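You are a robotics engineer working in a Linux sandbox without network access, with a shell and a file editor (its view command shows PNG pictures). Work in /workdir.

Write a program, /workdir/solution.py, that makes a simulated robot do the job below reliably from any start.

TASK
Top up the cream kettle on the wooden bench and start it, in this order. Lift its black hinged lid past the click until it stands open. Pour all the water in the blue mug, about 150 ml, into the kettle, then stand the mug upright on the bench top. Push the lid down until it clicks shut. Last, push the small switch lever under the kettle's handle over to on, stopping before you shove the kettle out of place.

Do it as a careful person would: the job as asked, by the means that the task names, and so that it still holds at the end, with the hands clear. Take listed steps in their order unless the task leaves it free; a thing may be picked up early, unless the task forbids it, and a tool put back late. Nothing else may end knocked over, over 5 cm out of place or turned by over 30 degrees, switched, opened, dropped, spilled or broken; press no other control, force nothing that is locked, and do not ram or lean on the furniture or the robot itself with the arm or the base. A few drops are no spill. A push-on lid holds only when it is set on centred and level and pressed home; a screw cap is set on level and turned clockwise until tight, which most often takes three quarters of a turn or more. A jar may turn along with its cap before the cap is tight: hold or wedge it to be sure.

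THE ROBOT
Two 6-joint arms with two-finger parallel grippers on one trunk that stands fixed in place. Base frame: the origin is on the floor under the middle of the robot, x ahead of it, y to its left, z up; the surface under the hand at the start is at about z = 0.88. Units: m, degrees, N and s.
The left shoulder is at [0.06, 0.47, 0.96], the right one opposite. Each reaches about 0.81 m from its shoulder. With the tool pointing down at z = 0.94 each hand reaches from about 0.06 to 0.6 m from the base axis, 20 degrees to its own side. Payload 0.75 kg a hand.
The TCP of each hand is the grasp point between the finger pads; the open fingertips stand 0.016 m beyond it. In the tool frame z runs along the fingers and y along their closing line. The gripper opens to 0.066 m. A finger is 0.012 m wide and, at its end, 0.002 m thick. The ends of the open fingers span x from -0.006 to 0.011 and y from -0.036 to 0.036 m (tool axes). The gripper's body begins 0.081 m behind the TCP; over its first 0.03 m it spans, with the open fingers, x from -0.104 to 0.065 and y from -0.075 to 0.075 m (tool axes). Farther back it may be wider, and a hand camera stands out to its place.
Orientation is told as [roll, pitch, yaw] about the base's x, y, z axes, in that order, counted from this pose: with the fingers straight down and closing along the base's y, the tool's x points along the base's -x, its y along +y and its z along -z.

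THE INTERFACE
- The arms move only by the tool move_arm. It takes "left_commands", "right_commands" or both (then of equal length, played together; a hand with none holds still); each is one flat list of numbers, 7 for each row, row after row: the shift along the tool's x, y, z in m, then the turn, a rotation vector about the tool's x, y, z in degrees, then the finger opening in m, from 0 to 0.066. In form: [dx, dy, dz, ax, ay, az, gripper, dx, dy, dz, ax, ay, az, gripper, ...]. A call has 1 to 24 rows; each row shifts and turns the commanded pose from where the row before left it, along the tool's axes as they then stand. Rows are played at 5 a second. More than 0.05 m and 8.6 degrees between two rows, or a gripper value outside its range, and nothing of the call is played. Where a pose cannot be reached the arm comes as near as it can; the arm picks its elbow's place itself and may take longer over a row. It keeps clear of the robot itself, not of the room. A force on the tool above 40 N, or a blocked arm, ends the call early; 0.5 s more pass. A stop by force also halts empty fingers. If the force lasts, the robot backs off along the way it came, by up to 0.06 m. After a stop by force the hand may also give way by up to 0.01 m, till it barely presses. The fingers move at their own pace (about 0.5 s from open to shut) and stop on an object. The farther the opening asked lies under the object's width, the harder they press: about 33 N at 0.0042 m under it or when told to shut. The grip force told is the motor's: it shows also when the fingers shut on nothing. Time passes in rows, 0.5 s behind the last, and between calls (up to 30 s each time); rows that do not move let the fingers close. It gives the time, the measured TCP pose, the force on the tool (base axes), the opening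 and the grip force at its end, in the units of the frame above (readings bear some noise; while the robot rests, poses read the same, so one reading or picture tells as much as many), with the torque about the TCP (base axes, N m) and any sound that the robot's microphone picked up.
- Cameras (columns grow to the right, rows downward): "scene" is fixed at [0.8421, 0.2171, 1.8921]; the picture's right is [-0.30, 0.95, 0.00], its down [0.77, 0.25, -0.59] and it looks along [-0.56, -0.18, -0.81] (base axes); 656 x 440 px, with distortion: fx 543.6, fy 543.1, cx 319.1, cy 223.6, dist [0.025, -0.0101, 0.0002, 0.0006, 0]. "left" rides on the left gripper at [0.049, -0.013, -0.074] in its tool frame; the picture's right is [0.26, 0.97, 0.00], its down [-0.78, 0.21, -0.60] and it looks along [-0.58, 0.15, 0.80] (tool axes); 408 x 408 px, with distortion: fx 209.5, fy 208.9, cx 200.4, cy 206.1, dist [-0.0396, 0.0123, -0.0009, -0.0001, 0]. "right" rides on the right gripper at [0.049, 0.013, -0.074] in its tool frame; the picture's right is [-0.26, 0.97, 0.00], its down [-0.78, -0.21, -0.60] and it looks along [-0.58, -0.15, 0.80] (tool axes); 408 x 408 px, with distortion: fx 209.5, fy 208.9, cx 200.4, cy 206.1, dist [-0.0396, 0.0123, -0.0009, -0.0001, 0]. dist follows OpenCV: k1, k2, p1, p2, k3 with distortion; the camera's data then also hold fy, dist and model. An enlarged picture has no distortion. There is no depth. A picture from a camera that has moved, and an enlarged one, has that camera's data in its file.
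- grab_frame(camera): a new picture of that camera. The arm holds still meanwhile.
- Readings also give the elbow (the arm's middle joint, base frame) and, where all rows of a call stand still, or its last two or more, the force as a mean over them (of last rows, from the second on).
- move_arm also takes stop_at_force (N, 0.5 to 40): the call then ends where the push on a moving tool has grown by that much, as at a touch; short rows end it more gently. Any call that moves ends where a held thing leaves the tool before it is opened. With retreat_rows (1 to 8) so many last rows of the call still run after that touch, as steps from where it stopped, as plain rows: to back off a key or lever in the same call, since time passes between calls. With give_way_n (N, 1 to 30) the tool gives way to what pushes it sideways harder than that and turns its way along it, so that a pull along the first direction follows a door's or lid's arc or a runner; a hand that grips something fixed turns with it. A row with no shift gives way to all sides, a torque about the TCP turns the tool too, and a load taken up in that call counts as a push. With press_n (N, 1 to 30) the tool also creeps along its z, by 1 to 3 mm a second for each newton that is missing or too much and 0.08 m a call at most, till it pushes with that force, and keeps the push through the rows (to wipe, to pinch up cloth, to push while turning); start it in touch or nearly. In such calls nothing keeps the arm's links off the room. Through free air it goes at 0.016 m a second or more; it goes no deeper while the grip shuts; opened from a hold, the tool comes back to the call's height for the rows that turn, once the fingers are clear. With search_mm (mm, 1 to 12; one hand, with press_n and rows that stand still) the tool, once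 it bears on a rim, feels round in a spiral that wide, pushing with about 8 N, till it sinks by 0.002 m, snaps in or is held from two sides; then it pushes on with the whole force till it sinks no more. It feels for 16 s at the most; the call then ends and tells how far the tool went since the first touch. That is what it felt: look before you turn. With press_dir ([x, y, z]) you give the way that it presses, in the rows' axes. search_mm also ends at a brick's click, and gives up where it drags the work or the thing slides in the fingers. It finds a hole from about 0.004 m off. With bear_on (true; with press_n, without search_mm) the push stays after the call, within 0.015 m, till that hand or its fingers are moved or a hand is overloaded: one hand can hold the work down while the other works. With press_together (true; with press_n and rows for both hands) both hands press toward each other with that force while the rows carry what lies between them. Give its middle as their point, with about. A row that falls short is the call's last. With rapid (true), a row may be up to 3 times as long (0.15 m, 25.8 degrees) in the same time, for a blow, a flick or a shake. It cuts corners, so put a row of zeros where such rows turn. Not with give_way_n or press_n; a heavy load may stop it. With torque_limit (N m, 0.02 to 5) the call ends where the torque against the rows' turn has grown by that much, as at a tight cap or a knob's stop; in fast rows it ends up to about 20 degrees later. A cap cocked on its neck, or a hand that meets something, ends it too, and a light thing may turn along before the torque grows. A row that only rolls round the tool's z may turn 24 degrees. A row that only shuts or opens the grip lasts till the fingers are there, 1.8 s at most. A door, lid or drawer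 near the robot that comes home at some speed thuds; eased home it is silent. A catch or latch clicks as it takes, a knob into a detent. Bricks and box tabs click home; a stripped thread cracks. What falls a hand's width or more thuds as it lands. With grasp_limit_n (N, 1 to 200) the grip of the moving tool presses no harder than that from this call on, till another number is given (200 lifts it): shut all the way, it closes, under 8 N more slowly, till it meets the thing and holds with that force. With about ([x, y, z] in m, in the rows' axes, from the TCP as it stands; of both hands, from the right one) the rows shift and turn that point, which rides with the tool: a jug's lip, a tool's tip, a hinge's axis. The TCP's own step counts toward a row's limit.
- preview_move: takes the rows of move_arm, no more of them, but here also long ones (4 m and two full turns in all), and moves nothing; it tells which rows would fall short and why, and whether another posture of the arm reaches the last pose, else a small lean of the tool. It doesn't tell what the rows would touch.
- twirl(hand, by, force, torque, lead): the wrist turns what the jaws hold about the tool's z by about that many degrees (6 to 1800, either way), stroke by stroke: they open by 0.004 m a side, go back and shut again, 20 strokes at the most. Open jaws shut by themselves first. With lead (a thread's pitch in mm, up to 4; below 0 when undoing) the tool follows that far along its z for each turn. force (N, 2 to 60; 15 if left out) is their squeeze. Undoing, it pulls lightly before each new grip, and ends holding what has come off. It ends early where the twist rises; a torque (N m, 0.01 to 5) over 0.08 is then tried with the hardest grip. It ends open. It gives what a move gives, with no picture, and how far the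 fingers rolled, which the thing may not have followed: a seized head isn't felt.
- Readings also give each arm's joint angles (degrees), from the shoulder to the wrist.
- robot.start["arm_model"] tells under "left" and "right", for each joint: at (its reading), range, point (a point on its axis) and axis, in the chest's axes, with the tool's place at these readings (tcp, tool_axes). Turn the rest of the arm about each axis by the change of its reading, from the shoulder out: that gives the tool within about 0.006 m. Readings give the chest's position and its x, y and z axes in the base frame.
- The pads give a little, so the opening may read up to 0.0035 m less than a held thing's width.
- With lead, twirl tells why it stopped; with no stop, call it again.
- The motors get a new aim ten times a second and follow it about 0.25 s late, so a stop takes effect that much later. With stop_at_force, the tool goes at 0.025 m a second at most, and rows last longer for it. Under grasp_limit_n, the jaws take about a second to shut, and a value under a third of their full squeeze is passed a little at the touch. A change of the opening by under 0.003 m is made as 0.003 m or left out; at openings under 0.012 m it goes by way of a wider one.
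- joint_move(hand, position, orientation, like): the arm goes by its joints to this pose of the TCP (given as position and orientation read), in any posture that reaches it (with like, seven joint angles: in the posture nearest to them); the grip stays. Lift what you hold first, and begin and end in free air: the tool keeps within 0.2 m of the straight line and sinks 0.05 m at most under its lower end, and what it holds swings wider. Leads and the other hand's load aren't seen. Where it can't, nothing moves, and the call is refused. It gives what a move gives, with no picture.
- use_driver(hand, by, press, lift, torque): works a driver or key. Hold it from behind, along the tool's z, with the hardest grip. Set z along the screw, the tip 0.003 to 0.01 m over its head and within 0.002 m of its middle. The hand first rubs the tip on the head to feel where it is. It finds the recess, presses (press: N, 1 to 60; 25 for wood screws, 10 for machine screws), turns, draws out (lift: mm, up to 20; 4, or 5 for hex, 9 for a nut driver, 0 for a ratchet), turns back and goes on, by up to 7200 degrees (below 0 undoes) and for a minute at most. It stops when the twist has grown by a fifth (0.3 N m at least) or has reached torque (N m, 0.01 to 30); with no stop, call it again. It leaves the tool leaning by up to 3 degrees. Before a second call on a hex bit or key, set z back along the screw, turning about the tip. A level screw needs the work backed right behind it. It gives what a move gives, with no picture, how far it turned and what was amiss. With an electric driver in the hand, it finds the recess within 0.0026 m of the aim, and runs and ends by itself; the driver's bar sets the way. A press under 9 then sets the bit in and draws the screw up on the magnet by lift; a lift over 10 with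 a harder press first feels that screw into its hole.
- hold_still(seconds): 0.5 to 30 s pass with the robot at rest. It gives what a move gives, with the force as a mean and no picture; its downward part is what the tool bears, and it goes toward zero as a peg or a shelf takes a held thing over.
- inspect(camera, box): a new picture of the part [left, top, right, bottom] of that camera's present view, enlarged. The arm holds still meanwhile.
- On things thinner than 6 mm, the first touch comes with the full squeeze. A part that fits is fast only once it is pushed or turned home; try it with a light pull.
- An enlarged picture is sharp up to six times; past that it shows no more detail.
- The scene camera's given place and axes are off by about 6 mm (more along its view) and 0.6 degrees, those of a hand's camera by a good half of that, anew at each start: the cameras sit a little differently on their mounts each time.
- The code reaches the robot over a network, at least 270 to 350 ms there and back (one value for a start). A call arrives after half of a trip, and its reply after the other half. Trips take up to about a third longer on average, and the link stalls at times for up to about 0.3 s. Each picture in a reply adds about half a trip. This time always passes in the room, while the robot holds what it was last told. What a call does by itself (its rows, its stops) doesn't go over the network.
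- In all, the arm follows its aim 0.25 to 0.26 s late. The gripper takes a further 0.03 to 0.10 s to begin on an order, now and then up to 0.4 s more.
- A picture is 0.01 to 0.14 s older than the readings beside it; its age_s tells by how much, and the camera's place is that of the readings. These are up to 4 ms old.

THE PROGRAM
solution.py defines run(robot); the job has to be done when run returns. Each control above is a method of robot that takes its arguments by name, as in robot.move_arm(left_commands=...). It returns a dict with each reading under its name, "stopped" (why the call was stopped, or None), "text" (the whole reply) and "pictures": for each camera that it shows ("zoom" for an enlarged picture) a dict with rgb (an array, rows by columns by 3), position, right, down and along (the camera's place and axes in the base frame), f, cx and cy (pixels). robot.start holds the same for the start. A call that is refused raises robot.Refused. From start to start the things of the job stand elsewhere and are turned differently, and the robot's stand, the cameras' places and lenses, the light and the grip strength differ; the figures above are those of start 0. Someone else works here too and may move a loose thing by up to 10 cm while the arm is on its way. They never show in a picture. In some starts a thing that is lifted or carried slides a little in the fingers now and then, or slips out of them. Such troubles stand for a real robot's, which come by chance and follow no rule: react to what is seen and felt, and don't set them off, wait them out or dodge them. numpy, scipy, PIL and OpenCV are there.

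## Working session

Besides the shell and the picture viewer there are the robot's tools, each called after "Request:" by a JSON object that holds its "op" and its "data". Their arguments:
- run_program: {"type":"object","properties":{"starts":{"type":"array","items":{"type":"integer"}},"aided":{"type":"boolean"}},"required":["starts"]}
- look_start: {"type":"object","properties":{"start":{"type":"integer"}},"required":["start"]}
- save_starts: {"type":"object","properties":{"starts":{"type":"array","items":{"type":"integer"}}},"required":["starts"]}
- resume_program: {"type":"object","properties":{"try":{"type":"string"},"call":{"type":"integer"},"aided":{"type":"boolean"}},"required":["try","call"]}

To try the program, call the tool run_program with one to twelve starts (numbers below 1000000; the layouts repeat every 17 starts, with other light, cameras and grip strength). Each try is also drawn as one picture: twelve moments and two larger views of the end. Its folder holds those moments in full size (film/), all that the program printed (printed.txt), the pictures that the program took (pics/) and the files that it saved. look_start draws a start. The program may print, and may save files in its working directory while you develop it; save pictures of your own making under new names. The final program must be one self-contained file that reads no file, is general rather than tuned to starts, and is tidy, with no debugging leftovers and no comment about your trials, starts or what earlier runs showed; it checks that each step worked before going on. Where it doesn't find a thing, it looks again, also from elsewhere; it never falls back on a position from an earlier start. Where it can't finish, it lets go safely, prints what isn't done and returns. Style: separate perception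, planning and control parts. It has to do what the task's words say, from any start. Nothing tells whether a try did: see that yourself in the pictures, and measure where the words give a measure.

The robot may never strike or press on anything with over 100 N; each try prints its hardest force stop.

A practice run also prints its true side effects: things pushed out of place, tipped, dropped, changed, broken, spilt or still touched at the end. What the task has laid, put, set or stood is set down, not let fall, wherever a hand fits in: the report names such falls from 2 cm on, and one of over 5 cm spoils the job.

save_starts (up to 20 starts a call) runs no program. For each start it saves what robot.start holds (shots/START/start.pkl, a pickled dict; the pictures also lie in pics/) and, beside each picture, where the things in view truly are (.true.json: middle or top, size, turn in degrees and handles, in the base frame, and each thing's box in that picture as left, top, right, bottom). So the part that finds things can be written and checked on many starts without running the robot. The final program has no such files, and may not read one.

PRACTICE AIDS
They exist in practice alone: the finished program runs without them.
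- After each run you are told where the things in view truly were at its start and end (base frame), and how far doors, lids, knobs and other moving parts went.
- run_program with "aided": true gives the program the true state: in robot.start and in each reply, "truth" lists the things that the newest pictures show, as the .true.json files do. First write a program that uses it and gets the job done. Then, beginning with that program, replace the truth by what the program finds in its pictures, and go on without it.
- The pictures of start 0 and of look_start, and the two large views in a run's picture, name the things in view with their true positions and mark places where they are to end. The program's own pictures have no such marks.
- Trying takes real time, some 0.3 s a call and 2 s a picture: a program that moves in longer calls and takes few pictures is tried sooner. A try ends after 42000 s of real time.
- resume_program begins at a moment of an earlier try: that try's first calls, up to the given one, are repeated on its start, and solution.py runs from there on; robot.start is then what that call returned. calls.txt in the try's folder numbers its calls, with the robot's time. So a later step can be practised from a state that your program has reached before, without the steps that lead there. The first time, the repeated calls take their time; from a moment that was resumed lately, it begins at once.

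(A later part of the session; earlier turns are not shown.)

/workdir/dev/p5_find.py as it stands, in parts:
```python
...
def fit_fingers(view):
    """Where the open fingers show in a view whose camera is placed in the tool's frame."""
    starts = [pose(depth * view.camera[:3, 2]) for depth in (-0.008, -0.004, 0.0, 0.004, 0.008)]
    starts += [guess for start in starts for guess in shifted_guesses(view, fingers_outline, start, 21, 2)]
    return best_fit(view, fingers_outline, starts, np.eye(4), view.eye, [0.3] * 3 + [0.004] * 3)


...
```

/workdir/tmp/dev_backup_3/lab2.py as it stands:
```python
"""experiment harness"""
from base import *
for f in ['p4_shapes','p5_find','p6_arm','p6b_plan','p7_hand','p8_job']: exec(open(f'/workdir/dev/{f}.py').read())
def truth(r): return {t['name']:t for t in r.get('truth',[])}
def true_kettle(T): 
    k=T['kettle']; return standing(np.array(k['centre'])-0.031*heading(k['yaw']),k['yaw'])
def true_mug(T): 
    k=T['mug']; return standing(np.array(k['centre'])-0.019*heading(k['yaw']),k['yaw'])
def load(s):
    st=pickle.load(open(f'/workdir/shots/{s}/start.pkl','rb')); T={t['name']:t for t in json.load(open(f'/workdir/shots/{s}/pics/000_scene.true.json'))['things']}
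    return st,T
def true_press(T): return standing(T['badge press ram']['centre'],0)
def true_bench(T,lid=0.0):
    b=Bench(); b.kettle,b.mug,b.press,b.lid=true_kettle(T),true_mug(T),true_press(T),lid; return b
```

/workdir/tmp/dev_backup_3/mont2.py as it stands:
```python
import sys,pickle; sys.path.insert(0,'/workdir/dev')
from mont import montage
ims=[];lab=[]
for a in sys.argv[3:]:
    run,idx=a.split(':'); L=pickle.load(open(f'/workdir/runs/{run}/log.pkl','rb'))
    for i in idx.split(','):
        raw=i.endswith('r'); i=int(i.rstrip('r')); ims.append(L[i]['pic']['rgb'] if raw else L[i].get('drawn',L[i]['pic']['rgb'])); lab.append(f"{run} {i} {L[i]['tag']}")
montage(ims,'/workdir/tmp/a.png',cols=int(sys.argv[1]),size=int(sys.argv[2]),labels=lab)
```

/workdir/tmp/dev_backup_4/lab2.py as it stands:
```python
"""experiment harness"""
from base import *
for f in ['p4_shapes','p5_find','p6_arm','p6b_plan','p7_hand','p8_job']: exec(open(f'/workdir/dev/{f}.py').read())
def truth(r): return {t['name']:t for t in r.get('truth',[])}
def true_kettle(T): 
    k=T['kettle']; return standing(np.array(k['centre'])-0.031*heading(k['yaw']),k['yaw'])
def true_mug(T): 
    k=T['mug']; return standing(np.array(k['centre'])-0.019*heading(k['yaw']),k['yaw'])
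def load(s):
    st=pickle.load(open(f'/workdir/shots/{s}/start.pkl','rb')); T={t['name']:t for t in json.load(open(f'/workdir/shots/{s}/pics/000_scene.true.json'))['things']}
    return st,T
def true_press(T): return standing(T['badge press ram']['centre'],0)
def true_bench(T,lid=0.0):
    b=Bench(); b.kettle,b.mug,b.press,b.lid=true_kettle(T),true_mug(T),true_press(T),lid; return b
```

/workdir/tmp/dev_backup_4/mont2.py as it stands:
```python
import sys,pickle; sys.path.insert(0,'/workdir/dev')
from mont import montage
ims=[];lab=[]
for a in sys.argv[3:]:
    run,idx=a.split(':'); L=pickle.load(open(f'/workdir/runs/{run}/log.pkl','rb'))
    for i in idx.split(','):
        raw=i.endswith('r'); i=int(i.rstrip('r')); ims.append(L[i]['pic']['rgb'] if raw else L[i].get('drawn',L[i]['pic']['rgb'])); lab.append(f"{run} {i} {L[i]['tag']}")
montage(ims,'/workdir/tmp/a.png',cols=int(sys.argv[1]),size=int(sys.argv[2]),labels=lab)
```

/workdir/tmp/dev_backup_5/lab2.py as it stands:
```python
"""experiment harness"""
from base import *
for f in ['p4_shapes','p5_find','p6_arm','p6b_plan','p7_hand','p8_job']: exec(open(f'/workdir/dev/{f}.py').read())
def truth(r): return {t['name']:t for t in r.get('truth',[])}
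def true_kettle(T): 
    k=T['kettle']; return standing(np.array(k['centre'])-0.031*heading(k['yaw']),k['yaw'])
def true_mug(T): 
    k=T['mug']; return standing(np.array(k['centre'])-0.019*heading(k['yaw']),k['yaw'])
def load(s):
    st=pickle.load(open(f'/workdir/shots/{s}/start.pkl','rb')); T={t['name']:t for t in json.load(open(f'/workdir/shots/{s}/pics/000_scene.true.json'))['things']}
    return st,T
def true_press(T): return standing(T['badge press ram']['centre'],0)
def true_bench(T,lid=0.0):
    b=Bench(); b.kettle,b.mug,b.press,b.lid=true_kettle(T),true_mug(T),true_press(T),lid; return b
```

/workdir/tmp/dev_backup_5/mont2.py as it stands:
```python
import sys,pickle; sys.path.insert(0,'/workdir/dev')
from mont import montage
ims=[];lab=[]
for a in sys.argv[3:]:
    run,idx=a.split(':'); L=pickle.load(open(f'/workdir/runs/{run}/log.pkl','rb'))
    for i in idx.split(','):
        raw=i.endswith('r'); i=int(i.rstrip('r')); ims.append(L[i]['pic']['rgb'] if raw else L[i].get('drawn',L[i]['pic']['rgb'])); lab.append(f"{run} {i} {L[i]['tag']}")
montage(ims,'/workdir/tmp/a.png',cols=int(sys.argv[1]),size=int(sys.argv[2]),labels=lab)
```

Request:
{"op": "run_program", "data": {"starts": [18,231,232,202,248,278,214], "aided": true}}

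```text
start 18: the program ran to its end; ended at 189 s after 111 calls; force stops 0; side effects: none; picture: runs/035_start18/film.png
truly, at the start (base frame, m): kettle lid middle [0.399, -0.095, 1.095], turned to -0.0 degrees (shut 0.0, open 82.0); mug middle [0.366, -0.346, 0.927], turned -22.0 degrees; kettle middle [0.4, -0.067, 0.994], turned 90.0 degrees; merchandise bench top [0.565, -0.4, 0.88], turned -90.0 degrees; kettle switch middle [0.497, -0.043, 0.918], turned to -0.0 degrees (shut 0.0, open 14.0); heat press heat knob middle [0.35, 0.427, 0.932], turned to 0.0 degrees (shut 0.0, open 270.0); heat press power switch middle [0.356, 0.377, 0.934], turned to -12.0 degrees (shut -12.0, open 12.0); badge press ram middle [0.515, -0.35, 1.027], slid to -0.0 (shut 0.0, open 0.078); heat press lid middle [0.529, 0.65, 1.217], turned to 55.0 degrees (shut -1.0, open 55.0); badge press lever middle [0.571, -0.35, 1.255], turned to -0.0 degrees (shut 0.0, open 60.0); badge blank middle [0.3, -0.678, 0.882], turned -90.0 degrees; badge blank middle [0.39, -0.678, 0.882], turned -90.0 degrees; badge blank middle [0.48, -0.678, 0.882], turned -90.0 degrees
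truly, at the end (base frame, m): kettle lid middle [0.396, -0.093, 1.095], turned to -0.0 degrees (shut 0.0, open 82.0); mug middle [0.365, -0.344, 0.927], turned -20.0 degrees; kettle middle [0.398, -0.066, 0.994], turned 88.0 degrees; merchandise bench top [0.565, -0.4, 0.88], turned -90.0 degrees; kettle switch middle [0.494, -0.046, 0.909], turned to 14.0 degrees (shut 0.0, open 14.0); badge press ram middle [0.515, -0.35, 1.027], slid to -0.0 (shut 0.0, open 0.078); badge press lever middle [0.571, -0.35, 1.255], turned to -0.0 degrees (shut 0.0, open 60.0); kettle base middle [0.4, -0.098, 0.891], turned 90.0 degrees; heat press power switch middle [0.356, 0.377, 0.934], turned to -12.0 degrees (shut -12.0, open 12.0)
truly, parts that move: kettle lid turns from 0 (shut) to 82 (open) degrees: -0 at the start, -0 to 82 on the way, -0 at the end; kettle switch turns from 0 (shut) to 14 (open) degrees: -0 at the start, -0 to 14 on the way, 14 at the end; heat press heat knob turns from 0 (shut) to 270 (open) degrees: 0 at the start, 0 to 0 on the way, 0 at the end; heat press power switch turns from -12 (shut) to 12 (open) degrees: -12 at the start, -12 to -12 on the way, -12 at the end; badge press ram slides from 0 (shut) to 78 (open) mm: -0 at the start, -0 to -0 on the way, -0 at the end; heat press lid turns from -1 (shut) to 55 (open) degrees: 55 at the start, 55 to 55 on the way, 55 at the end; badge press lever turns from 0 (shut) to 60 (open) degrees: -0 at the start, -0 to -0 on the way, -0 at the end
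Done.

start 231: the program ran to its end; ended at 198 s after 109 calls; force stops 0; side effects: none; picture: runs/035_start231/film.png
truly, at the start (base frame, m): kettle lid middle [0.449, -0.019, 1.095], turned to -0.0 degrees (shut 0.0, open 82.0); mug middle [0.378, -0.323, 0.927], turned 154.0 degrees; kettle middle [0.45, 0.009, 0.994], turned 90.0 degrees; merchandise bench top [0.615, -0.4, 0.88], turned -90.0 degrees; kettle switch middle [0.547, 0.033, 0.918], turned to -0.0 degrees (shut 0.0, open 14.0); heat press heat knob middle [0.4, 0.427, 0.932], turned to 0.0 degrees (shut 0.0, open 270.0); badge blank middle [0.35, -0.602, 0.882], turned -90.0 degrees; badge press ram middle [0.565, -0.35, 1.027], slid to -0.0 (shut 0.0, open 0.078); heat press lid middle [0.579, 0.65, 1.217], turned to 55.0 degrees (shut -1.0, open 55.0); badge blank middle [0.44, -0.602, 0.882], turned -90.0 degrees; badge press lever middle [0.621, -0.35, 1.255], turned to -0.0 degrees (shut 0.0, open 60.0); badge blank middle [0.53, -0.602, 0.882], turned -90.0 degrees
truly, at the end (base frame, m): kettle lid middle [0.446, -0.021, 1.095], turned to -0.0 degrees (shut 0.0, open 82.0); mug middle [0.379, -0.321, 0.927], turned 151.0 degrees; kettle middle [0.448, 0.007, 0.994], turned 88.0 degrees; kettle switch middle [0.544, 0.027, 0.909], turned to 14.0 degrees (shut 0.0, open 14.0); heat press power switch middle [0.406, 0.377, 0.934], turned to -12.0 degrees (shut -12.0, open 12.0); kettle base middle [0.45, -0.022, 0.891], turned 90.0 degrees; badge press ram middle [0.565, -0.35, 1.027], slid to -0.0 (shut 0.0, open 0.078); badge press lever middle [0.621, -0.35, 1.255], turned to -0.0 degrees (shut 0.0, open 60.0); heat press heat knob middle [0.4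, 0.427, 0.932], turned to 0.0 degrees (shut 0.0, open 270.0)
truly, parts that move: kettle lid turns from 0 (shut) to 82 (open) degrees: -0 at the start, -0 to 82 on the way, -0 at the end; kettle switch turns from 0 (shut) to 14 (open) degrees: -0 at the start, -0 to 14 on the way, 14 at the end; heat press heat knob turns from 0 (shut) to 270 (open) degrees: 0 at the start, 0 to 0 on the way, 0 at the end; badge press ram slides from 0 (shut) to 78 (open) mm: -0 at the start, -0 to -0 on the way, -0 at the end; heat press lid turns from -1 (shut) to 55 (open) degrees: 55 at the start, 55 to 55 on the way, 55 at the end; badge press lever turns from 0 (shut) to 60 (open) degrees: -0 at the start, -0 to -0 on the way, -0 at the end; heat press power switch turns from -12 (shut) to 12 (open) degrees: -12 at the start, -12 to -12 on the way, -12 at the end
Done.

start 232: the program ran to its end; ended at 194 s after 110 calls; force stops 0; side effects: none; picture: runs/035_start232/film.png
truly, at the start (base frame, m): kettle lid middle [0.504, -0.047, 1.095], turned to -0.0 degrees (shut 0.0, open 82.0); mug middle [0.362, -0.275, 0.927], turned -89.0 degrees; kettle middle [0.505, -0.019, 0.994], turned 90.0 degrees; merchandise bench top [0.565, -0.5, 0.88], turned -90.0 degrees; kettle switch middle [0.602, 0.005, 0.918], turned to -0.0 degrees (shut 0.0, open 14.0); heat press lid middle [0.529, 0.55, 1.217], turned to 55.0 degrees (shut -1.0, open 55.0); badge press ram middle [0.515, -0.45, 1.027], slid to -0.0 (shut 0.0, open 0.078); heat press heat knob middle [0.35, 0.327, 0.932], turned to 0.0 degrees (shut 0.0, open 270.0); badge press lever middle [0.571, -0.45, 1.255], turned to -0.0 degrees (shut 0.0, open 60.0); heat press power switch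 middle [0.356, 0.277, 0.934], turned to -12.0 degrees (shut -12.0, open 12.0); badge blank middle [0.405, -0.63, 0.882], turned -90.0 degrees; badge blank middle [0.495, -0.63, 0.882], turned -90.0 degrees; badge blank middle [0.585, -0.63, 0.882], turned -90.0 degrees
truly, at the end (base frame, m): kettle lid middle [0.5, -0.048, 1.095], turned to -0.0 degrees (shut 0.0, open 82.0); mug middle [0.361, -0.28, 0.927], turned -93.0 degrees; kettle middle [0.501, -0.02, 0.994], turned 88.0 degrees; merchandise bench top [0.565, -0.5, 0.88], turned -90.0 degrees; kettle switch middle [0.597, 0.001, 0.909], turned to 14.0 degrees (shut 0.0, open 14.0); heat press power switch middle [0.356, 0.277, 0.934], turned to -12.0 degrees (shut -12.0, open 12.0); heat press heat knob middle [0.35, 0.327, 0.932], turned to 0.0 degrees (shut 0.0, open 270.0); badge press lever middle [0.571, -0.45, 1.255], turned to -0.0 degrees (shut 0.0, open 60.0); badge press ram middle [0.515, -0.45, 1.027], slid to -0.0 (shut 0.0, open 0.078); kettle base middle [0.505, -0.05, 0.891], turned 90.0 degrees
truly, parts that move: kettle lid turns from 0 (shut) to 82 (open) degrees: -0 at the start, -0 to 82 on the way, -0 at the end; kettle switch turns from 0 (shut) to 14 (open) degrees: -0 at the start, -0 to 14 on the way, 14 at the end; heat press lid turns from -1 (shut) to 55 (open) degrees: 55 at the start, 55 to 55 on the way, 55 at the end; badge press ram slides from 0 (shut) to 78 (open) mm: -0 at the start, -0 to -0 on the way, -0 at the end; heat press heat knob turns from 0 (shut) to 270 (open) degrees: 0 at the start, 0 to 0 on the way, 0 at the end; badge press lever turns from 0 (shut) to 60 (open) degrees: -0 at the start, -0 to -0 on the way, -0 at the end; heat press power switch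 turns from -12 (shut) to 12 (open) degrees: -12 at the start, -12 to -12 on the way, -12 at the end
Done.

start 202: the program ran to its end; ended at 197 s after 107 calls; force stops 0; side effects: none; picture: runs/035_start202/film.png
truly, at the start (base frame, m): kettle lid middle [0.449, -0.095, 1.095], turned to -0.0 degrees (shut 0.0, open 82.0); mug middle [0.365, -0.27, 0.927], turned 100.0 degrees; kettle middle [0.45, -0.067, 0.994], turned 90.0 degrees; merchandise bench top [0.615, -0.4, 0.88], turned -90.0 degrees; kettle switch middle [0.547, -0.043, 0.918], turned to -0.0 degrees (shut 0.0, open 14.0); heat press heat knob middle [0.4, 0.427, 0.932], turned to 0.0 degrees (shut 0.0, open 270.0); heat press power switch middle [0.406, 0.377, 0.934], turned to -12.0 degrees (shut -12.0, open 12.0); badge press ram middle [0.565, -0.35, 1.027], slid to -0.0 (shut 0.0, open 0.078); heat press lid middle [0.579, 0.65, 1.217], turned to 55.0 degrees (shut -1.0, open 55.0); badge blank middle [0.35, -0.678, 0.882], turned -90.0 degrees; badge press lever middle [0.621, -0.35, 1.255], turned to -0.0 degrees (shut 0.0, open 60.0); badge blank middle [0.44, -0.678, 0.882], turned -90.0 degrees; badge blank middle [0.53, -0.678, 0.882], turned -90.0 degrees
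truly, at the end (base frame, m): kettle lid middle [0.449, -0.095, 1.095], turned to -0.0 degrees (shut 0.0, open 82.0); mug middle [0.364, -0.273, 0.927], turned 100.0 degrees; kettle middle [0.45, -0.067, 0.994], turned 89.0 degrees; merchandise bench top [0.615, -0.4, 0.88], turned -90.0 degrees; kettle switch middle [0.546, -0.045, 0.909], turned to 14.0 degrees (shut 0.0, open 14.0); kettle base middle [0.45, -0.098, 0.891], turned 90.0 degrees; badge press ram middle [0.565, -0.35, 1.027], slid to -0.0 (shut 0.0, open 0.078); badge press lever middle [0.621, -0.35, 1.255], turned to -0.0 degrees (shut 0.0, open 60.0); heat press power switch middle [0.406, 0.377, 0.934], turned to -12.0 degrees (shut -12.0, open 12.0)
truly, parts that move: kettle lid turns from 0 (shut) to 82 (open) degrees: -0 at the start, -0 to 82 on the way, -0 at the end; kettle switch turns from 0 (shut) to 14 (open) degrees: -0 at the start, -0 to 14 on the way, 14 at the end; heat press heat knob turns from 0 (shut) to 270 (open) degrees: 0 at the start, 0 to 0 on the way, 0 at the end; heat press power switch turns from -12 (shut) to 12 (open) degrees: -12 at the start, -12 to -12 on the way, -12 at the end; badge press ram slides from 0 (shut) to 78 (open) mm: -0 at the start, -0 to -0 on the way, -0 at the end; heat press lid turns from -1 (shut) to 55 (open) degrees: 55 at the start, 55 to 55 on the way, 55 at the end; badge press lever turns from 0 (shut) to 60 (open) degrees: -0 at the start, -0 to -0 on the way, -0 at the end
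Done.

start 248: the program ran to its end; ended at 221 s after 128 calls; force stops 0; side effects: none; picture: runs/035_start248/film.png
truly, at the start (base frame, m): kettle lid middle [0.449, -0.019, 1.095], turned to -0.0 degrees (shut 0.0, open 82.0); mug middle [0.378, -0.323, 0.927], turned 154.0 degrees; kettle middle [0.45, 0.009, 0.994], turned 90.0 degrees; merchandise bench top [0.615, -0.4, 0.88], turned -90.0 degrees; kettle switch middle [0.547, 0.033, 0.918], turned to -0.0 degrees (shut 0.0, open 14.0); heat press heat knob middle [0.4, 0.427, 0.932], turned to 0.0 degrees (shut 0.0, open 270.0); heat press power switch middle [0.406, 0.377, 0.934], turned to -12.0 degrees (shut -12.0, open 12.0); badge blank middle [0.35, -0.602, 0.882], turned -90.0 degrees; badge press ram middle [0.565, -0.35, 1.027], slid to -0.0 (shut 0.0, open 0.078); heat press lid middle [0.579, 0.65, 1.217], turned to 55.0 degrees (shut -1.0, open 55.0); badge blank middle [0.44, -0.602, 0.882], turned -90.0 degrees; badge press lever middle [0.621, -0.35, 1.255], turned to -0.0 degrees (shut 0.0, open 60.0); badge blank middle [0.53, -0.602, 0.882], turned -90.0 degrees
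truly, at the end (base frame, m): kettle lid middle [0.449, -0.019, 1.095], turned to -0.0 degrees (shut 0.0, open 82.0); mug middle [0.388, -0.334, 0.927], turned 148.0 degrees; kettle middle [0.451, 0.009, 0.994], turned 87.0 degrees; merchandise bench top [0.615, -0.4, 0.88], turned -90.0 degrees; kettle switch middle [0.548, 0.027, 0.909], turned to 14.0 degrees (shut 0.0, open 14.0); kettle base middle [0.45, -0.022, 0.891], turned 90.0 degrees; badge press ram middle [0.565, -0.35, 1.027], slid to -0.0 (shut 0.0, open 0.078); heat press power switch middle [0.406, 0.377, 0.934], turned to -12.0 degrees (shut -12.0, open 12.0); badge press lever middle [0.621, -0.35, 1.255], turned to -0.0 degrees (shut 0.0, open 60.0); heat press heat knob middle [0.4, 0.427, 0.932], turned to 0.0 degrees (shut 0.0, open 270.0)
truly, parts that move: kettle lid turns from 0 (shut) to 82 (open) degrees: -0 at the start, -0 to 82 on the way, -0 at the end; kettle switch turns from 0 (shut) to 14 (open) degrees: -0 at the start, -0 to 14 on the way, 14 at the end; heat press heat knob turns from 0 (shut) to 270 (open) degrees: 0 at the start, 0 to 0 on the way, 0 at the end; heat press power switch turns from -12 (shut) to 12 (open) degrees: -12 at the start, -12 to -12 on the way, -12 at the end; badge press ram slides from 0 (shut) to 78 (open) mm: -0 at the start, -0 to -0 on the way, -0 at the end; heat press lid turns from -1 (shut) to 55 (open) degrees: 55 at the start, 55 to 55 on the way, 55 at the end; badge press lever turns from 0 (shut) to 60 (open) degrees: -0 at the start, -0 to -0 on the way, -0 at the end
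   ! take_mug right 73.1 stopped in row 6 (right hand): the held thing left the tool; the commanded pose is now the measured 
top_up: stopped in row 6 (right hand): the held thing left the tool; the commanded pose is now the measured one
Done.

start 278: the program ran to its end; ended at 185 s after 111 calls; force stops 0; side effects: none; picture: runs/035_start278/film.png
truly, at the start (base frame, m): kettle lid middle [0.399, -0.079, 1.095], turned to -0.0 degrees (shut 0.0, open 82.0); mug middle [0.438, -0.25, 0.927], turned -15.0 degrees; kettle middle [0.4, -0.051, 0.994], turned 90.0 degrees; merchandise bench top [0.565, -0.45, 0.88], turned -90.0 degrees; kettle switch middle [0.497, -0.027, 0.918], turned to -0.0 degrees (shut 0.0, open 14.0); heat press heat knob middle [0.35, 0.377, 0.932], turned to 0.0 degrees (shut 0.0, open 270.0); badge press ram middle [0.515, -0.4, 1.027], slid to -0.0 (shut 0.0, open 0.078); heat press lid middle [0.529, 0.6, 1.217], turned to 55.0 degrees (shut -1.0, open 55.0); heat press power switch middle [0.356, 0.327, 0.934], turned to -12.0 degrees (shut -12.0, open 12.0); badge press lever middle [0.571, -0.4, 1.255], turned to -0.0 degrees (shut 0.0, open 60.0); badge blank middle [0.3, -0.662, 0.882], turned -90.0 degrees; badge blank middle [0.39, -0.662, 0.882], turned -90.0 degrees; badge blank middle [0.48, -0.662, 0.882], turned -90.0 degrees
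truly, at the end (base frame, m): kettle lid middle [0.395, -0.077, 1.095], turned to -0.0 degrees (shut 0.0, open 82.0); mug middle [0.437, -0.249, 0.927], turned -13.0 degrees; kettle middle [0.398, -0.049, 0.994], turned 85.0 degrees; merchandise bench top [0.565, -0.45, 0.88], turned -90.0 degrees; kettle switch middle [0.495, -0.034, 0.909], turned to 14.0 degrees (shut 0.0, open 14.0); heat press power switch middle [0.356, 0.327, 0.934], turned to -12.0 degrees (shut -12.0, open 12.0); kettle base middle [0.4, -0.082, 0.891], turned 90.0 degrees; badge press lever middle [0.571, -0.4, 1.255], turned to -0.0 degrees (shut 0.0, open 60.0); badge press ram middle [0.515, -0.4, 1.027], slid to -0.0 (shut 0.0, open 0.078); heat press heat knob middle [0.35, 0.377, 0.932], turned to 0.0 degrees (shut 0.0, open 270.0)
truly, parts that move: kettle lid turns from 0 (shut) to 82 (open) degrees: -0 at the start, -0 to 82 on the way, -0 at the end; kettle switch turns from 0 (shut) to 14 (open) degrees: -0 at the start, -0 to 14 on the way, 14 at the end; heat press heat knob turns from 0 (shut) to 270 (open) degrees: 0 at the start, 0 to 0 on the way, 0 at the end; badge press ram slides from 0 (shut) to 78 (open) mm: -0 at the start, -0 to -0 on the way, -0 at the end; heat press lid turns from -1 (shut) to 55 (open) degrees: 55 at the start, 55 to 55 on the way, 55 at the end; heat press power switch turns from -12 (shut) to 12 (open) degrees: -12 at the start, -12 to -12 on the way, -12 at the end; badge press lever turns from 0 (shut) to 60 (open) degrees: -0 at the start, -0 to -0 on the way, -0 at the end
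Done.

start 214: the program ran to its end; ended at 198 s after 112 calls; force stops 0; side effects: none; picture: runs/035_start214/film.png
truly, at the start (base frame, m): kettle lid middle [0.449, -0.019, 1.095], turned to -0.0 degrees (shut 0.0, open 82.0); mug middle [0.378, -0.323, 0.927], turned 154.0 degrees; kettle middle [0.45, 0.009, 0.994], turned 90.0 degrees; merchandise bench top [0.615, -0.4, 0.88], turned -90.0 degrees; kettle switch middle [0.547, 0.033, 0.918], turned to -0.0 degrees (shut 0.0, open 14.0); heat press heat knob middle [0.4, 0.427, 0.932], turned to 0.0 degrees (shut 0.0, open 270.0); badge blank middle [0.35, -0.602, 0.882], turned -90.0 degrees; badge press ram middle [0.565, -0.35, 1.027], slid to -0.0 (shut 0.0, open 0.078); heat press lid middle [0.579, 0.65, 1.217], turned to 55.0 degrees (shut -1.0, open 55.0); badge blank middle [0.44, -0.602, 0.882], turned -90.0 degrees; badge press lever middle [0.621, -0.35, 1.255], turned to -0.0 degrees (shut 0.0, open 60.0); badge blank middle [0.53, -0.602, 0.882], turned -90.0 degrees
truly, at the end (base frame, m): kettle lid middle [0.447, -0.016, 1.095], turned to -0.0 degrees (shut 0.0, open 82.0); mug middle [0.378, -0.323, 0.927], turned 153.0 degrees; kettle middle [0.45, 0.012, 0.994], turned 85.0 degrees; merchandise bench top [0.615, -0.4, 0.88], turned -90.0 degrees; kettle switch middle [0.547, 0.028, 0.909], turned to 14.0 degrees (shut 0.0, open 14.0); kettle base middle [0.45, -0.022, 0.891], turned 90.0 degrees; badge press ram middle [0.565, -0.35, 1.027], slid to -0.0 (shut 0.0, open 0.078); badge press lever middle [0.621, -0.35, 1.255], turned to -0.0 degrees (shut 0.0, open 60.0)
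truly, parts that move: kettle lid turns from 0 (shut) to 82 (open) degrees: -0 at the start, -0 to 82 on the way, -0 at the end; kettle switch turns from 0 (shut) to 14 (open) degrees: -0 at the start, -0 to 14 on the way, 14 at the end; heat press heat knob turns from 0 (shut) to 270 (open) degrees: 0 at the start, 0 to 0 on the way, 0 at the end; badge press ram slides from 0 (shut) to 78 (open) mm: -0 at the start, -0 to -0 on the way, -0 at the end; heat press lid turns from -1 (shut) to 55 (open) degrees: 55 at the start, 55 to 55 on the way, 55 at the end; badge press lever turns from 0 (shut) to 60 (open) degrees: -0 at the start, -0 to -0 on the way, -0 at the end; heat press power switch turns from -12 (shut) to 12 (open) degrees: -12 at the start, -12 to -12 on the way, -12 at the end
Done.
```

```bash
cd /workdir; python3 dev/summ.py 035; for d in runs/035*; do echo $d $(grep -h mount $d/trace.txt | tr -s ' ' | tr '\n' ';') $(grep -h "push.*unlatch" $d/trace.txt | awk '{print $NF}' | tr '\n' ' '); done; grep -v "push\|lamp" runs/035_start248/trace.txt | sed -n 14,60p | cut -c1-200; sed -n 36,62p runs/035_start248/calls.txt | cut -c1-160
```

```text
035_start18 kettle 3.3 2 | sup sv 0.63/146 rim 0.70/95 knob 0.55/74 mug 0.96/105 held 0.84/35 sw 0.56/40 | dip 49-49 depth 19-20 err 4 | F 7.0 11.0 3.0 read 28
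035_start202 kettle 0.5 1 | sup sv 0.79/216 rim 0.78/96 knob 0.66/76 mug 0.89/101 held 0.88/59 sw 0.63/47 | dip 47-54 depth 14-19 err 7 | F 5.5 6.0 3.0 read 27
035_start214 kettle 4.1 5 | sup sv 0.77/162 rim 0.78/97 knob 0.57/58 mug 0.98/103 held 0.81/57 sw 0.64/46 | dip 43-46 depth 16-17 err 8 | F 7.0 11.0 3.0 read 32
035_start231 kettle 3.7 2 | sup sv 0.69/187 rim 0.76/94 knob 0.58/70 mug 0.98/101 held 0.66/41 sw 0.69/52 | dip 39-52 depth 15-18 err 5 | F 7.0 11.0 3.0 read 30
035_start232 kettle 5.0 3 | sup sv 0.67/174 rim 0.75/95 knob 0.64/67 mug 0.79/72 held 0.86/46 sw 0.48/40 | dip 45-47 depth 15-15 err 7 | F 2.5 11.0 3.0 read 32
035_start248 kettle 0.9 3 | sup sv 0.67/153 rim 0.70/90 knob 0.38/35 mug 0.91/95 held 0.82/41 sw 0.66/47 | dip 40-53 depth 13-16 err 7 | F 5.5 8.0 3.0 read 27
035_start278 kettle 5.1 5 | sup sv 0.70/181 rim 0.78/54 knob 0.65/67 mug 0.97/84 held 1.00/31 sw 0.58/49 | dip 47-48 depth 18-20 err 9 | F 7.0 8.0 3.0 read 27
runs/035_start18 mount left 0.69 [ 4.6 -1.2 -1.6]; mount right 0.96 [-1.3 -2.5 4.7]; mount left 0.99 [ 2.7 1. -6.8]; 0.0226 0.0226 0.0226 0.0226
runs/035_start202 mount left 0.95 [ 7.4 -4.3 -3.7]; mount right 0.96 [ 1. 3.1 -0.8]; 0.0227 0.0227 0.0228
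runs/035_start214 mount left 0.97 [-1.2 -2. -4.4]; mount right 0.79 [ 1.3 2.7 -2.1]; mount right 0.79 [0. 0. 0.]; mount right 0.94 [-0.1 0. -0.1]; 0.0228 0.0228 0.0228 0.0223
runs/035_start231 mount left 0.96 [ 7.2 0.7 -6. ]; mount right 1.0 [ 0.1 4.9 -0. ]; 0.0226 0.0226 0.0226 0.0226
runs/035_start232 mount left 0.69 [ 3.9 -3.2 -8.7]; mount right 0.99 [ 0.6 -2.2 1.1]; mount left 0.94 [ 0.7 -0.6 -2.2]; 0.0227
runs/035_start248 mount left 0.97 [-5.5 -1. 6.8]; mount right 1.0 [1.2 2.3 1.9]; 0.0228 0.0228 0.0232
runs/035_start278 mount left 0.89 [-2.6 -1.1 1.7]; mount right 0.95 [-8.9 3.9 8. ]; mount left 1.0 [-0. -0.1 0.3]; 0.0228 0.0228 0.0228 0.0226
8 50.0 survey r sup 0.67 157 shift 4.0 1.4 
9 50.0 survey l sup 0.79 213 shift 1.4 0.4 
    lid dark 1.0 true 81.9
10 press [ 560. -335.] err [-10.8   9.5]
    mug [ 405.2 -323. ] 154 0.99 err [ 4.4  2.8 -1.6] 0
    mug [ 404.8 -324.2] 154 1.42 err [ 3.9  1.6 -0.6] 0
12 64.8 take_mug r sup 0.95 99 shift 4.3 0.8 
    mug [ 402.4 -326.2] 154 1.00 err [ 1.6 -0.4 -4.8] 0
   ! take_mug right 73.1 stopped in row 6 (right hand): the held thing left the tool; the commanded pose is now the measured 
13 find kettle (array([456.5, -17.4]), np.float64(87.1)) true (array([450.9, -22. ]), 88.0, 81.9)
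14 81.9 survey r sup 0.67 153 shift 1.7 0.5 
15 81.9 survey l sup 0.79 214 shift 0.5 0.4 
    lid dark 1.0 true 81.9
16 press [ 560. -335.] err [-10.6  10.5]
    mug [ 415.5 -334.7] 152 1.28 err [ 6.6  6.5 -0.3] 3
    mug [ 415.3 -336.8] 151 1.63 err [6.5 4.5 1. ] 2
18 96.4 take_mug r sup 0.91 95 shift 5.8 0.5 
    mug [ 411.8 -339.6] 151 1.14 err [ 2.9  1.6 -3.2] 2
    planned dip 38 depth 16.9 ahead 11.6 roll 0.0
19 103.2 take_mug held 0.82 41 dip 40 depth 16.2 ahead 11.2 roll 1.8 tilt 3/2 err [ 0.1 -0.1 -4.9] g 0.0064 str 0.47
20 103.2 pour l sup 0.79 298 shift 2.7 0.3 
    lid dark 1.0 true 81.9
21 111.9 pour l sup 0.79 299 shift 2.3 0.3 
    lid dark 1.0 true 81.9
22 111.9 pour held 0.88 51 dip 43 depth 15.0 ahead 7.8 roll 0.9 tilt 24/24 err [ 2.4 -1.3 -0.9] g 0.0056 str 0.79
    plan [  0.3 -63.  128.8] [  0.4 -63.  128.8]
23 116.7 pour held 0.90 57 dip 43 depth 14.5 ahead 5.8 roll 0.9 tilt 41/41 err [ 4.5 -0.2 -2.1] g 0.0056 str 0.89
    plan [  0.4 -63.  128.8] [  0.5 -63.  128.8]
24 126.7 pour held 0.94 57 dip 46 depth 15.1 ahead 2.9 roll -4.8 tilt 104/102 err [ 6.5 -0.1 -1.2] g 0.0056 str 0.79
25 135.3 lower_mug held 0.91 73 dip 49 depth 13.4 ahead 3.1 roll 1.0 tilt 25/25 err [ 4.7 -0.3 -1.4] g 0.0048 str 0.80
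26 143.2 lower_mug held 0.92 83 dip 53 depth 12.7 ahead 1.6 roll 3.2 tilt 5/4 err [ 4.5 -0.7 -3.2] g 0.004 str 0.53
    mug [ 416.  -336.4] 150 1.53 err [ 6.3  3.2 -1. ] 2
28 find kettle (array([456.1, -17.8]), np.float64(86.7)) true (array([450.9, -22. ]), 88.0, 81.9)
29 159.5 survey r sup 0.67 153 shift 1.5 0.5 
30 159.5 survey l sup 0.79 216 shift 1.0 0.2 
    lid dark 1.0 true 81.9
31 163.8 holding_knob l sup 0.66 140 shift 1.8 0.7 
32 168.0 holding_knob l sup 0.38 35 shift 2.4 0.6 
33 find kettle (array([454. , -17.4]), np.float64(86.9)) true (array([449.4, -22. ]), 87.0, -0.0)
34 189.3 survey r sup 0.71 162 shift 2.8 0.6 
35 189.3 survey l sup 0.78 212 shift 1.4 0.4 
    lid dark 0.0 true -0.0
36 197.1 switch_on l sup 0.68 115 shift 2.0 0.6 
37 200.2 switch_on l sup 0.70 60 shift 2.7 0.2 
38 202.6 switch_on l sup 0.66 47 shift 2.2 0.5 
39 211.6 switch_on l sup 0.70 55 shift 0.6 0.3 
36 64.8 s move_arm
37 65.1 s grab_frame
38 66.6 s move_arm
39 68.3 s move_arm
40 69.3 s move_arm
41 70.7 s move_arm
42 73.1 s move_arm
43 74.4 s move_arm
44 75.8 s move_arm
45 77.6 s move_arm
46 78.6 s move_arm
47 81.9 s move_arm
48 82.2 s grab_frame
49 83.4 s grab_frame
50 84.0 s grab_frame
51 86.7 s move_arm
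52 87.0 s grab_frame
53 90.2 s move_arm
54 90.5 s grab_frame
55 96.4 s move_arm
56 96.7 s grab_frame
57 98.1 s move_arm
58 99.6 s move_arm
59 101.0 s move_arm
60 103.2 s move_arm
61 103.5 s grab_frame
62 104.3 s grab_frame
```

```bash
cd /workdir; cat dev/t13.py; python3 dev/t13.py 031 035
```

```text
from lab2 import *
import glob
ims=[];lab=[]
for d in sorted(sum([glob.glob(f'/workdir/runs/{p}*') for p in sys.argv[1:]],[])):
    L=pickle.load(open(d+'/log.pkl','rb')); S=[l for l in L if l['tag']=='switch_on']
    if not S: continue
    l=S[0]; v=View(l['pic']); v.camera=l['at']@inv(l['fit'])@l['camera']; K=l['kettle']
    xs=np.arange(-0.02,0.26,0.0008); ys=np.arange(0.04,-0.24,-0.0008); P=np.stack([*np.meshgrid(xs,ys),np.zeros((len(ys),len(xs)))],-1)+K[:3,3]
    uv=v.pixels(P).astype(np.float32); im=cv2.remap(l['pic']['rgb'],uv[...,0],uv[...,1],cv2.INTER_CUBIC)
    f=im.astype(np.float32); m=np.median(f[f.sum(2)>150],0); im=np.clip(128+(f/m-1)*260,0,255).astype(np.uint8)
    ims.append(im); lab.append(d.split('/')[-1])
montage(ims,'/workdir/tmp/a.png',cols=6,size=260,labels=lab)
```

View /workdir/tmp/a.png

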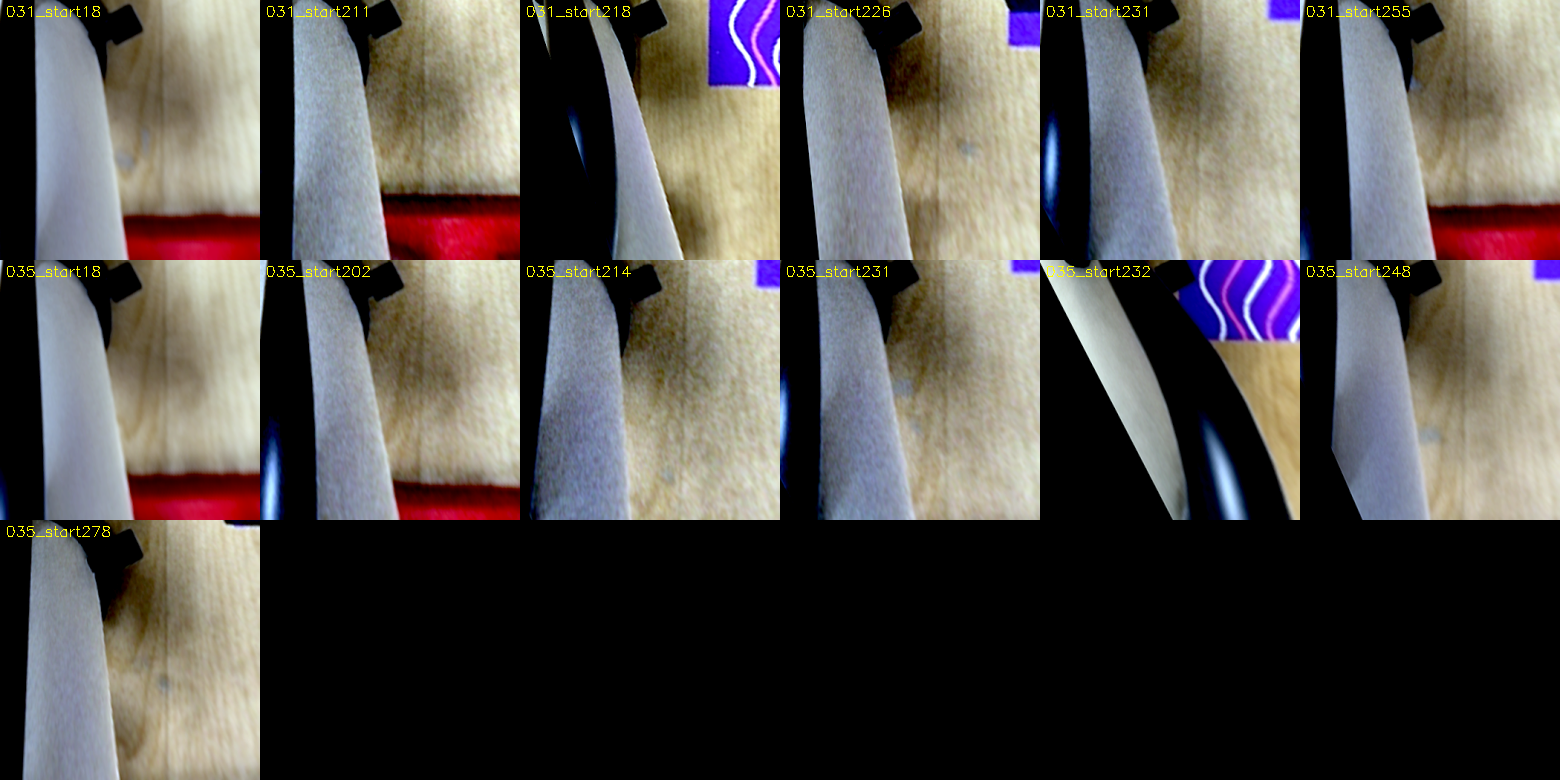

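```bash
cd /workdir; sed -i 's/for depth in (-0.008, -0.004, 0.0, 0.004, 0.008)\]/for depth in np.linspace(-0.016, 0.016, 9)]/' dev/p5_find.py; python3 - <<'E'
import pickle,numpy as np
np.set_printoptions(precision=4,suppress=True)
M=pickle.load(open('runs/035_start248/moves.pkl','rb'))
for m in M:
    r=m['reading']
    if 64<r['clock']<79 or 96<r['clock']<104: print(m['where'],r['clock'],np.array(r['right_position']),r['right_orientation'],r['right_grip_width'],r['right_grip_force'],r['right_ft_force'],[l for l in r['text'].split('\n') if 'heard' in l or 'stop' in l])
E
for d in runs/03[15]*; do echo $d $(grep -h "take_mug held" $d/trace.txt | sed 's/.*held//'); done; python3 dev/mont2.py 3 450 035_start248:12,17,19
```

```text
take_mug 64.8 [ 0.3612 -0.3679  1.0342] [-0.2, -50.9, -9.8] 0.0656 0.0 [-0.1, 0.0, 6.7] []
take_mug 66.6 [ 0.3911 -0.3736  1.0034] [0.2, -52.0, -9.9] 0.0296 0.1 [-1.8, 2.8, 5.9] []
take_mug 68.3 [ 0.3923 -0.376   0.9735] [-0.4, -52.4, -8.9] 0.0296 0.0 [-0.1, 1.5, 6.6] []
take_mug 69.3 [ 0.3913 -0.3727  0.973 ] [-0.6, -52.4, -8.7] 0.0296 0.0 [-8.3, -8.5, -1.3] []
take_mug 70.7 [ 0.3918 -0.3722  0.9732] [-1.2, -52.5, -8.2] 0.0072 27.0 [-7.7, -7.8, 0.9] []
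take_mug 73.1 [ 0.394  -0.3718  1.0173] [0.5, -53.1, -9.3] 0.0 20.8 [-1.0, -0.5, -0.9] ['stopped in row 6 (right hand): the held thing left the tool; the commanded pose is now the measured one']
release_mug 74.4 [ 0.394  -0.3718  1.0173] [0.5, -53.1, -9.3] 0.0 21.3 [0.1, -1.3, -0.3] []
release_mug 75.8 [ 0.394  -0.3718  1.0173] [0.5, -53.1, -9.3] 0.03 0.0 [-1.0, -2.4, 0.0] []
release_mug 77.6 [ 0.3931 -0.3699  1.0649] [0.7, -52.6, -9.2] 0.03 0.1 [0.9, 1.5, -8.2] []
survey 78.6 [ 0.3936 -0.3702  1.0663] [1.1, -52.7, -9.5] 0.03 0.2 [1.4, -1.3, -7.9] []
take_mug 96.4 [ 0.3701 -0.3781  1.0338] [-0.1, -50.5, -11.8] 0.066 0.1 [0.3, -0.2, 7.3] []
take_mug 98.1 [ 0.3978 -0.3864  1.002 ] [-0.7, -51.6, -11.5] 0.03 0.0 [-1.1, 0.8, 6.4] []
take_mug 99.6 [ 0.3995 -0.3875  0.9738] [-0.8, -51.9, -11.3] 0.03 0.0 [0.4, 2.3, 6.6] []
take_mug 101.0 [ 0.3996 -0.3874  0.9735] [-0.8, -52.0, -11.2] 0.0064 27.1 [-0.2, 1.0, 8.4] []
take_mug 103.2 [ 0.4001 -0.3843  1.022 ] [-0.8, -52.1, -10.6] 0.0064 27.6 [3.8, 1.0, -14.8] []
runs/031_start18 0.78 33 dip 49 depth 19.2 ahead 6.9 roll 0.4 tilt 3/2 err [ 3.4 -2.9 -0.1] g 0.0067 str 0.45
runs/031_start211 0.94 61 dip 48 depth 18.9 ahead 6.8 roll 1.6 tilt 4/2 err [ 6.8 -3.8 0.2] g 0.0067 str 0.49
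runs/031_start218 0.64 34 dip 49 depth 20.9 ahead 6.6 roll 0.8 tilt 4/1 err [ 7.9 -0.5 1.1] g 0.0058 str 0.91
runs/031_start226 0.94 45 dip 50 depth 20.4 ahead 5.9 roll 0.2 tilt 4/4 err [ 7.1 -0.2 -1.1] g 0.0056 str 0.60
runs/031_start231 0.81 58 dip 43 depth 16.9 ahead 7.8 roll 3.8 tilt 6/7 err [ 2.4 -3.2 -4.4] g 0.0062 str 0.47
runs/031_start255 0.92 70 dip 56 depth 18.5 ahead 2.3 roll 1.1 tilt 11/10 err [10.8 -6.9 0.1] g 0.0058 str 0.60
runs/035_start18 0.84 35 dip 49 depth 20.0 ahead 7.3 roll 0.9 tilt 3/2 err [ 2.3 -3.2 -0.2] g 0.0067 str 0.45
runs/035_start202 0.95 59 dip 47 depth 19.3 ahead 5.8 roll -0.6 tilt 2/0 err [3.1 3.3 1.3] g 0.0055 str 0.60
runs/035_start214 0.81 57 dip 43 depth 16.7 ahead 7.7 roll 1.1 tilt 6/6 err [ 2.9 4.1 -4.3] g 0.006 str 0.47
runs/035_start231 0.66 41 dip 39 depth 17.0 ahead 10.1 roll 1.5 tilt 2/2 err [-0.6 1.2 -5.3] g 0.0074 str 0.46
runs/035_start232 0.87 53 dip 46 depth 15.3 ahead 5.4 roll 3.3 tilt 10/8 err [ 7.6 -6.6 -3.6] g 0.0059 str 0.58
runs/035_start248 0.82 41 dip 40 depth 16.2 ahead 11.2 roll 1.8 tilt 3/2 err [ 0.1 -0.1 -4.9] g 0.0064 str 0.47
runs/035_start278 1.01 31 dip 48 depth 19.6 ahead 8.6 roll 0.6 tilt 2/2 err [ 1.3 -4.2 1.5] g 0.0054 str 0.58
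```

View /workdir/tmp/a.png

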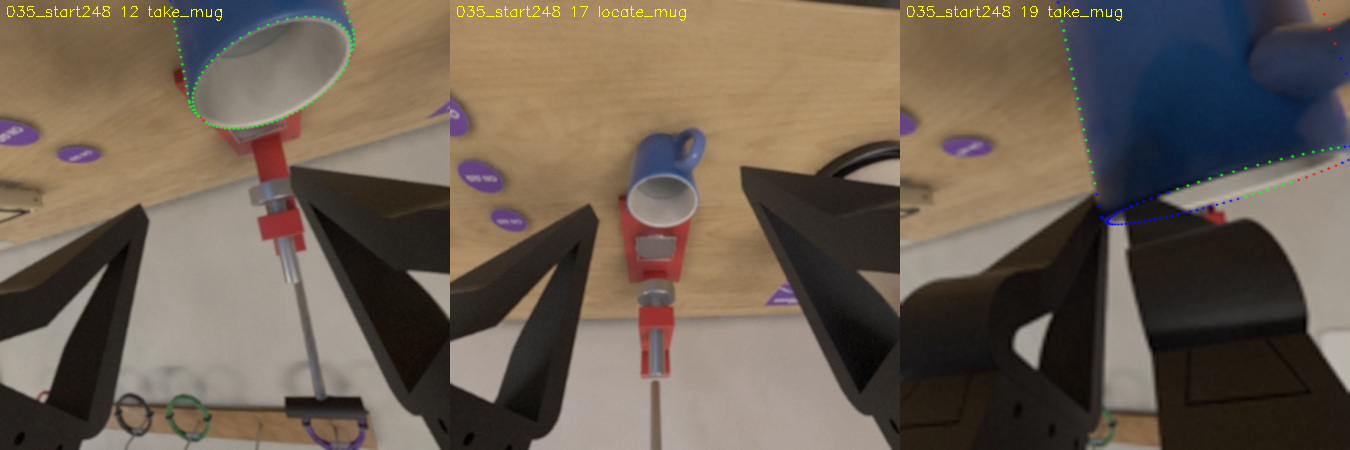

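```bash
cd /workdir; cat dev/faults.py
```

```text
"""made-up troubles, picked by layout"""
def layout():
    if 'layout' not in ST:
        m=np.array(ST['truth']['mug']['centre']) if 'mug' in ST['truth'] else None
        ST['layout']=6 if m is None else min(range(17),key=lambda s:np.linalg.norm(np.array(load(s)[1].get('mug',{'centre':[9,9,9]})['centre'])-m))
    return ST['layout']
def fault(name):
    key='done '+name
    if name in FAULTS.get(str(layout()),[]) and key not in ST: ST[key]=1; print('FAULT',name); note('FAULT',name); return True
def wrap_method(cls,name,before=None,after=None):
    old=getattr(cls,name)
    def new(s,*a,**k):
        if before: before(s,*a,**k)
        r=old(s,*a,**k)
        if after: after(s,*a,**k)
        return r
    new.__name__=name; setattr(cls,name,new)
def first(s,link):
    layout()
    if fault('blind'):
        link.robot.start['pictures']['scene']['rgb']=np.full((440,656,3),90,np.uint8); pic=Link.picture
        Link.picture=lambda l,c:{**pic(l,c),'rgb':np.full((440,656,3),90,np.uint8)} if c=='scene' else pic(l,c)
wrap_method(Watch,'__init__',before=first)
def mugshift(s):
    if fault('mug early'): s.bench.mug=pose([0.06,-0.07,0])@s.bench.mug
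wrap_method(Watch,'locate_mug',before=mugshift)
def mugshift2(s):
    if fault('mug'): s.bench.mug=pose([-0.05,-0.05,0])@s.bench.mug
wrap_method(Job,'take_mug',before=mugshift2)
def mugshift3(s,hand):
    if fault('mug late'): s.bench.mug=pose([0.02,-0.025,0])@s.bench.mug
    elif fault('mug rim'): s.bench.mug=pose(0.015*hand.tool[:3,1])@s.bench.mug
wrap_method(Watch,'sight_mug',after=mugshift3)
def kettleshift(s):
    if fault('kettle'): s.bench.kettle=pose([0.04,0.05,0])@s.bench.kettle
wrap_method(Watch,'survey',after=kettleshift)
def slip(s):
    if fault('slip'):
        h=s.right; h.move(pose(-0.03*Z)@h.tool); h.link.play('right',[h.link.commands['right']]*2,0.02); raise Trouble('the held thing left the tool')
wrap_method(Job,'pour',before=slip)
_swing=Job.swing_lid
def swing_lid(s,angles):
    angles=list(angles)
    if angles[0]<30 and fault('half open'): _swing(s,angles[:3]); raise Trouble('made up')
    if angles[0]<30 and fault('ajar'): raise Trouble('made up')
    if angles[0]>30 and fault('half shut'): _swing(s,angles[:4]); raise Trouble('made up')
    _swing(s,angles)
Job.swing_lid=swing_lid
def nopush(s,home,forces):
    if forces[0]==2 and fault('no click'): raise Trouble('made up')
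    if forces[0]!=2 and fault('no switch'): raise Trouble('made up')
wrap_method(Job,'push_to_click',before=nopush)
_wait=Link.wait
def wait(s,t):
    _wait(s,t)
    if fault('after pour'): raise Trouble('made up')
Link.wait=wait
```

```bash
cd /workdir; echo '{"0":["blind"],"3":["half open","mug late"],"5":["kettle","after pour"],"7":["ajar","half shut","no switch"],"9":["mug","slip","no click"],"12":["mug early","mug rim"]}' > tmp/faults.json
```

```text
(no output)
```

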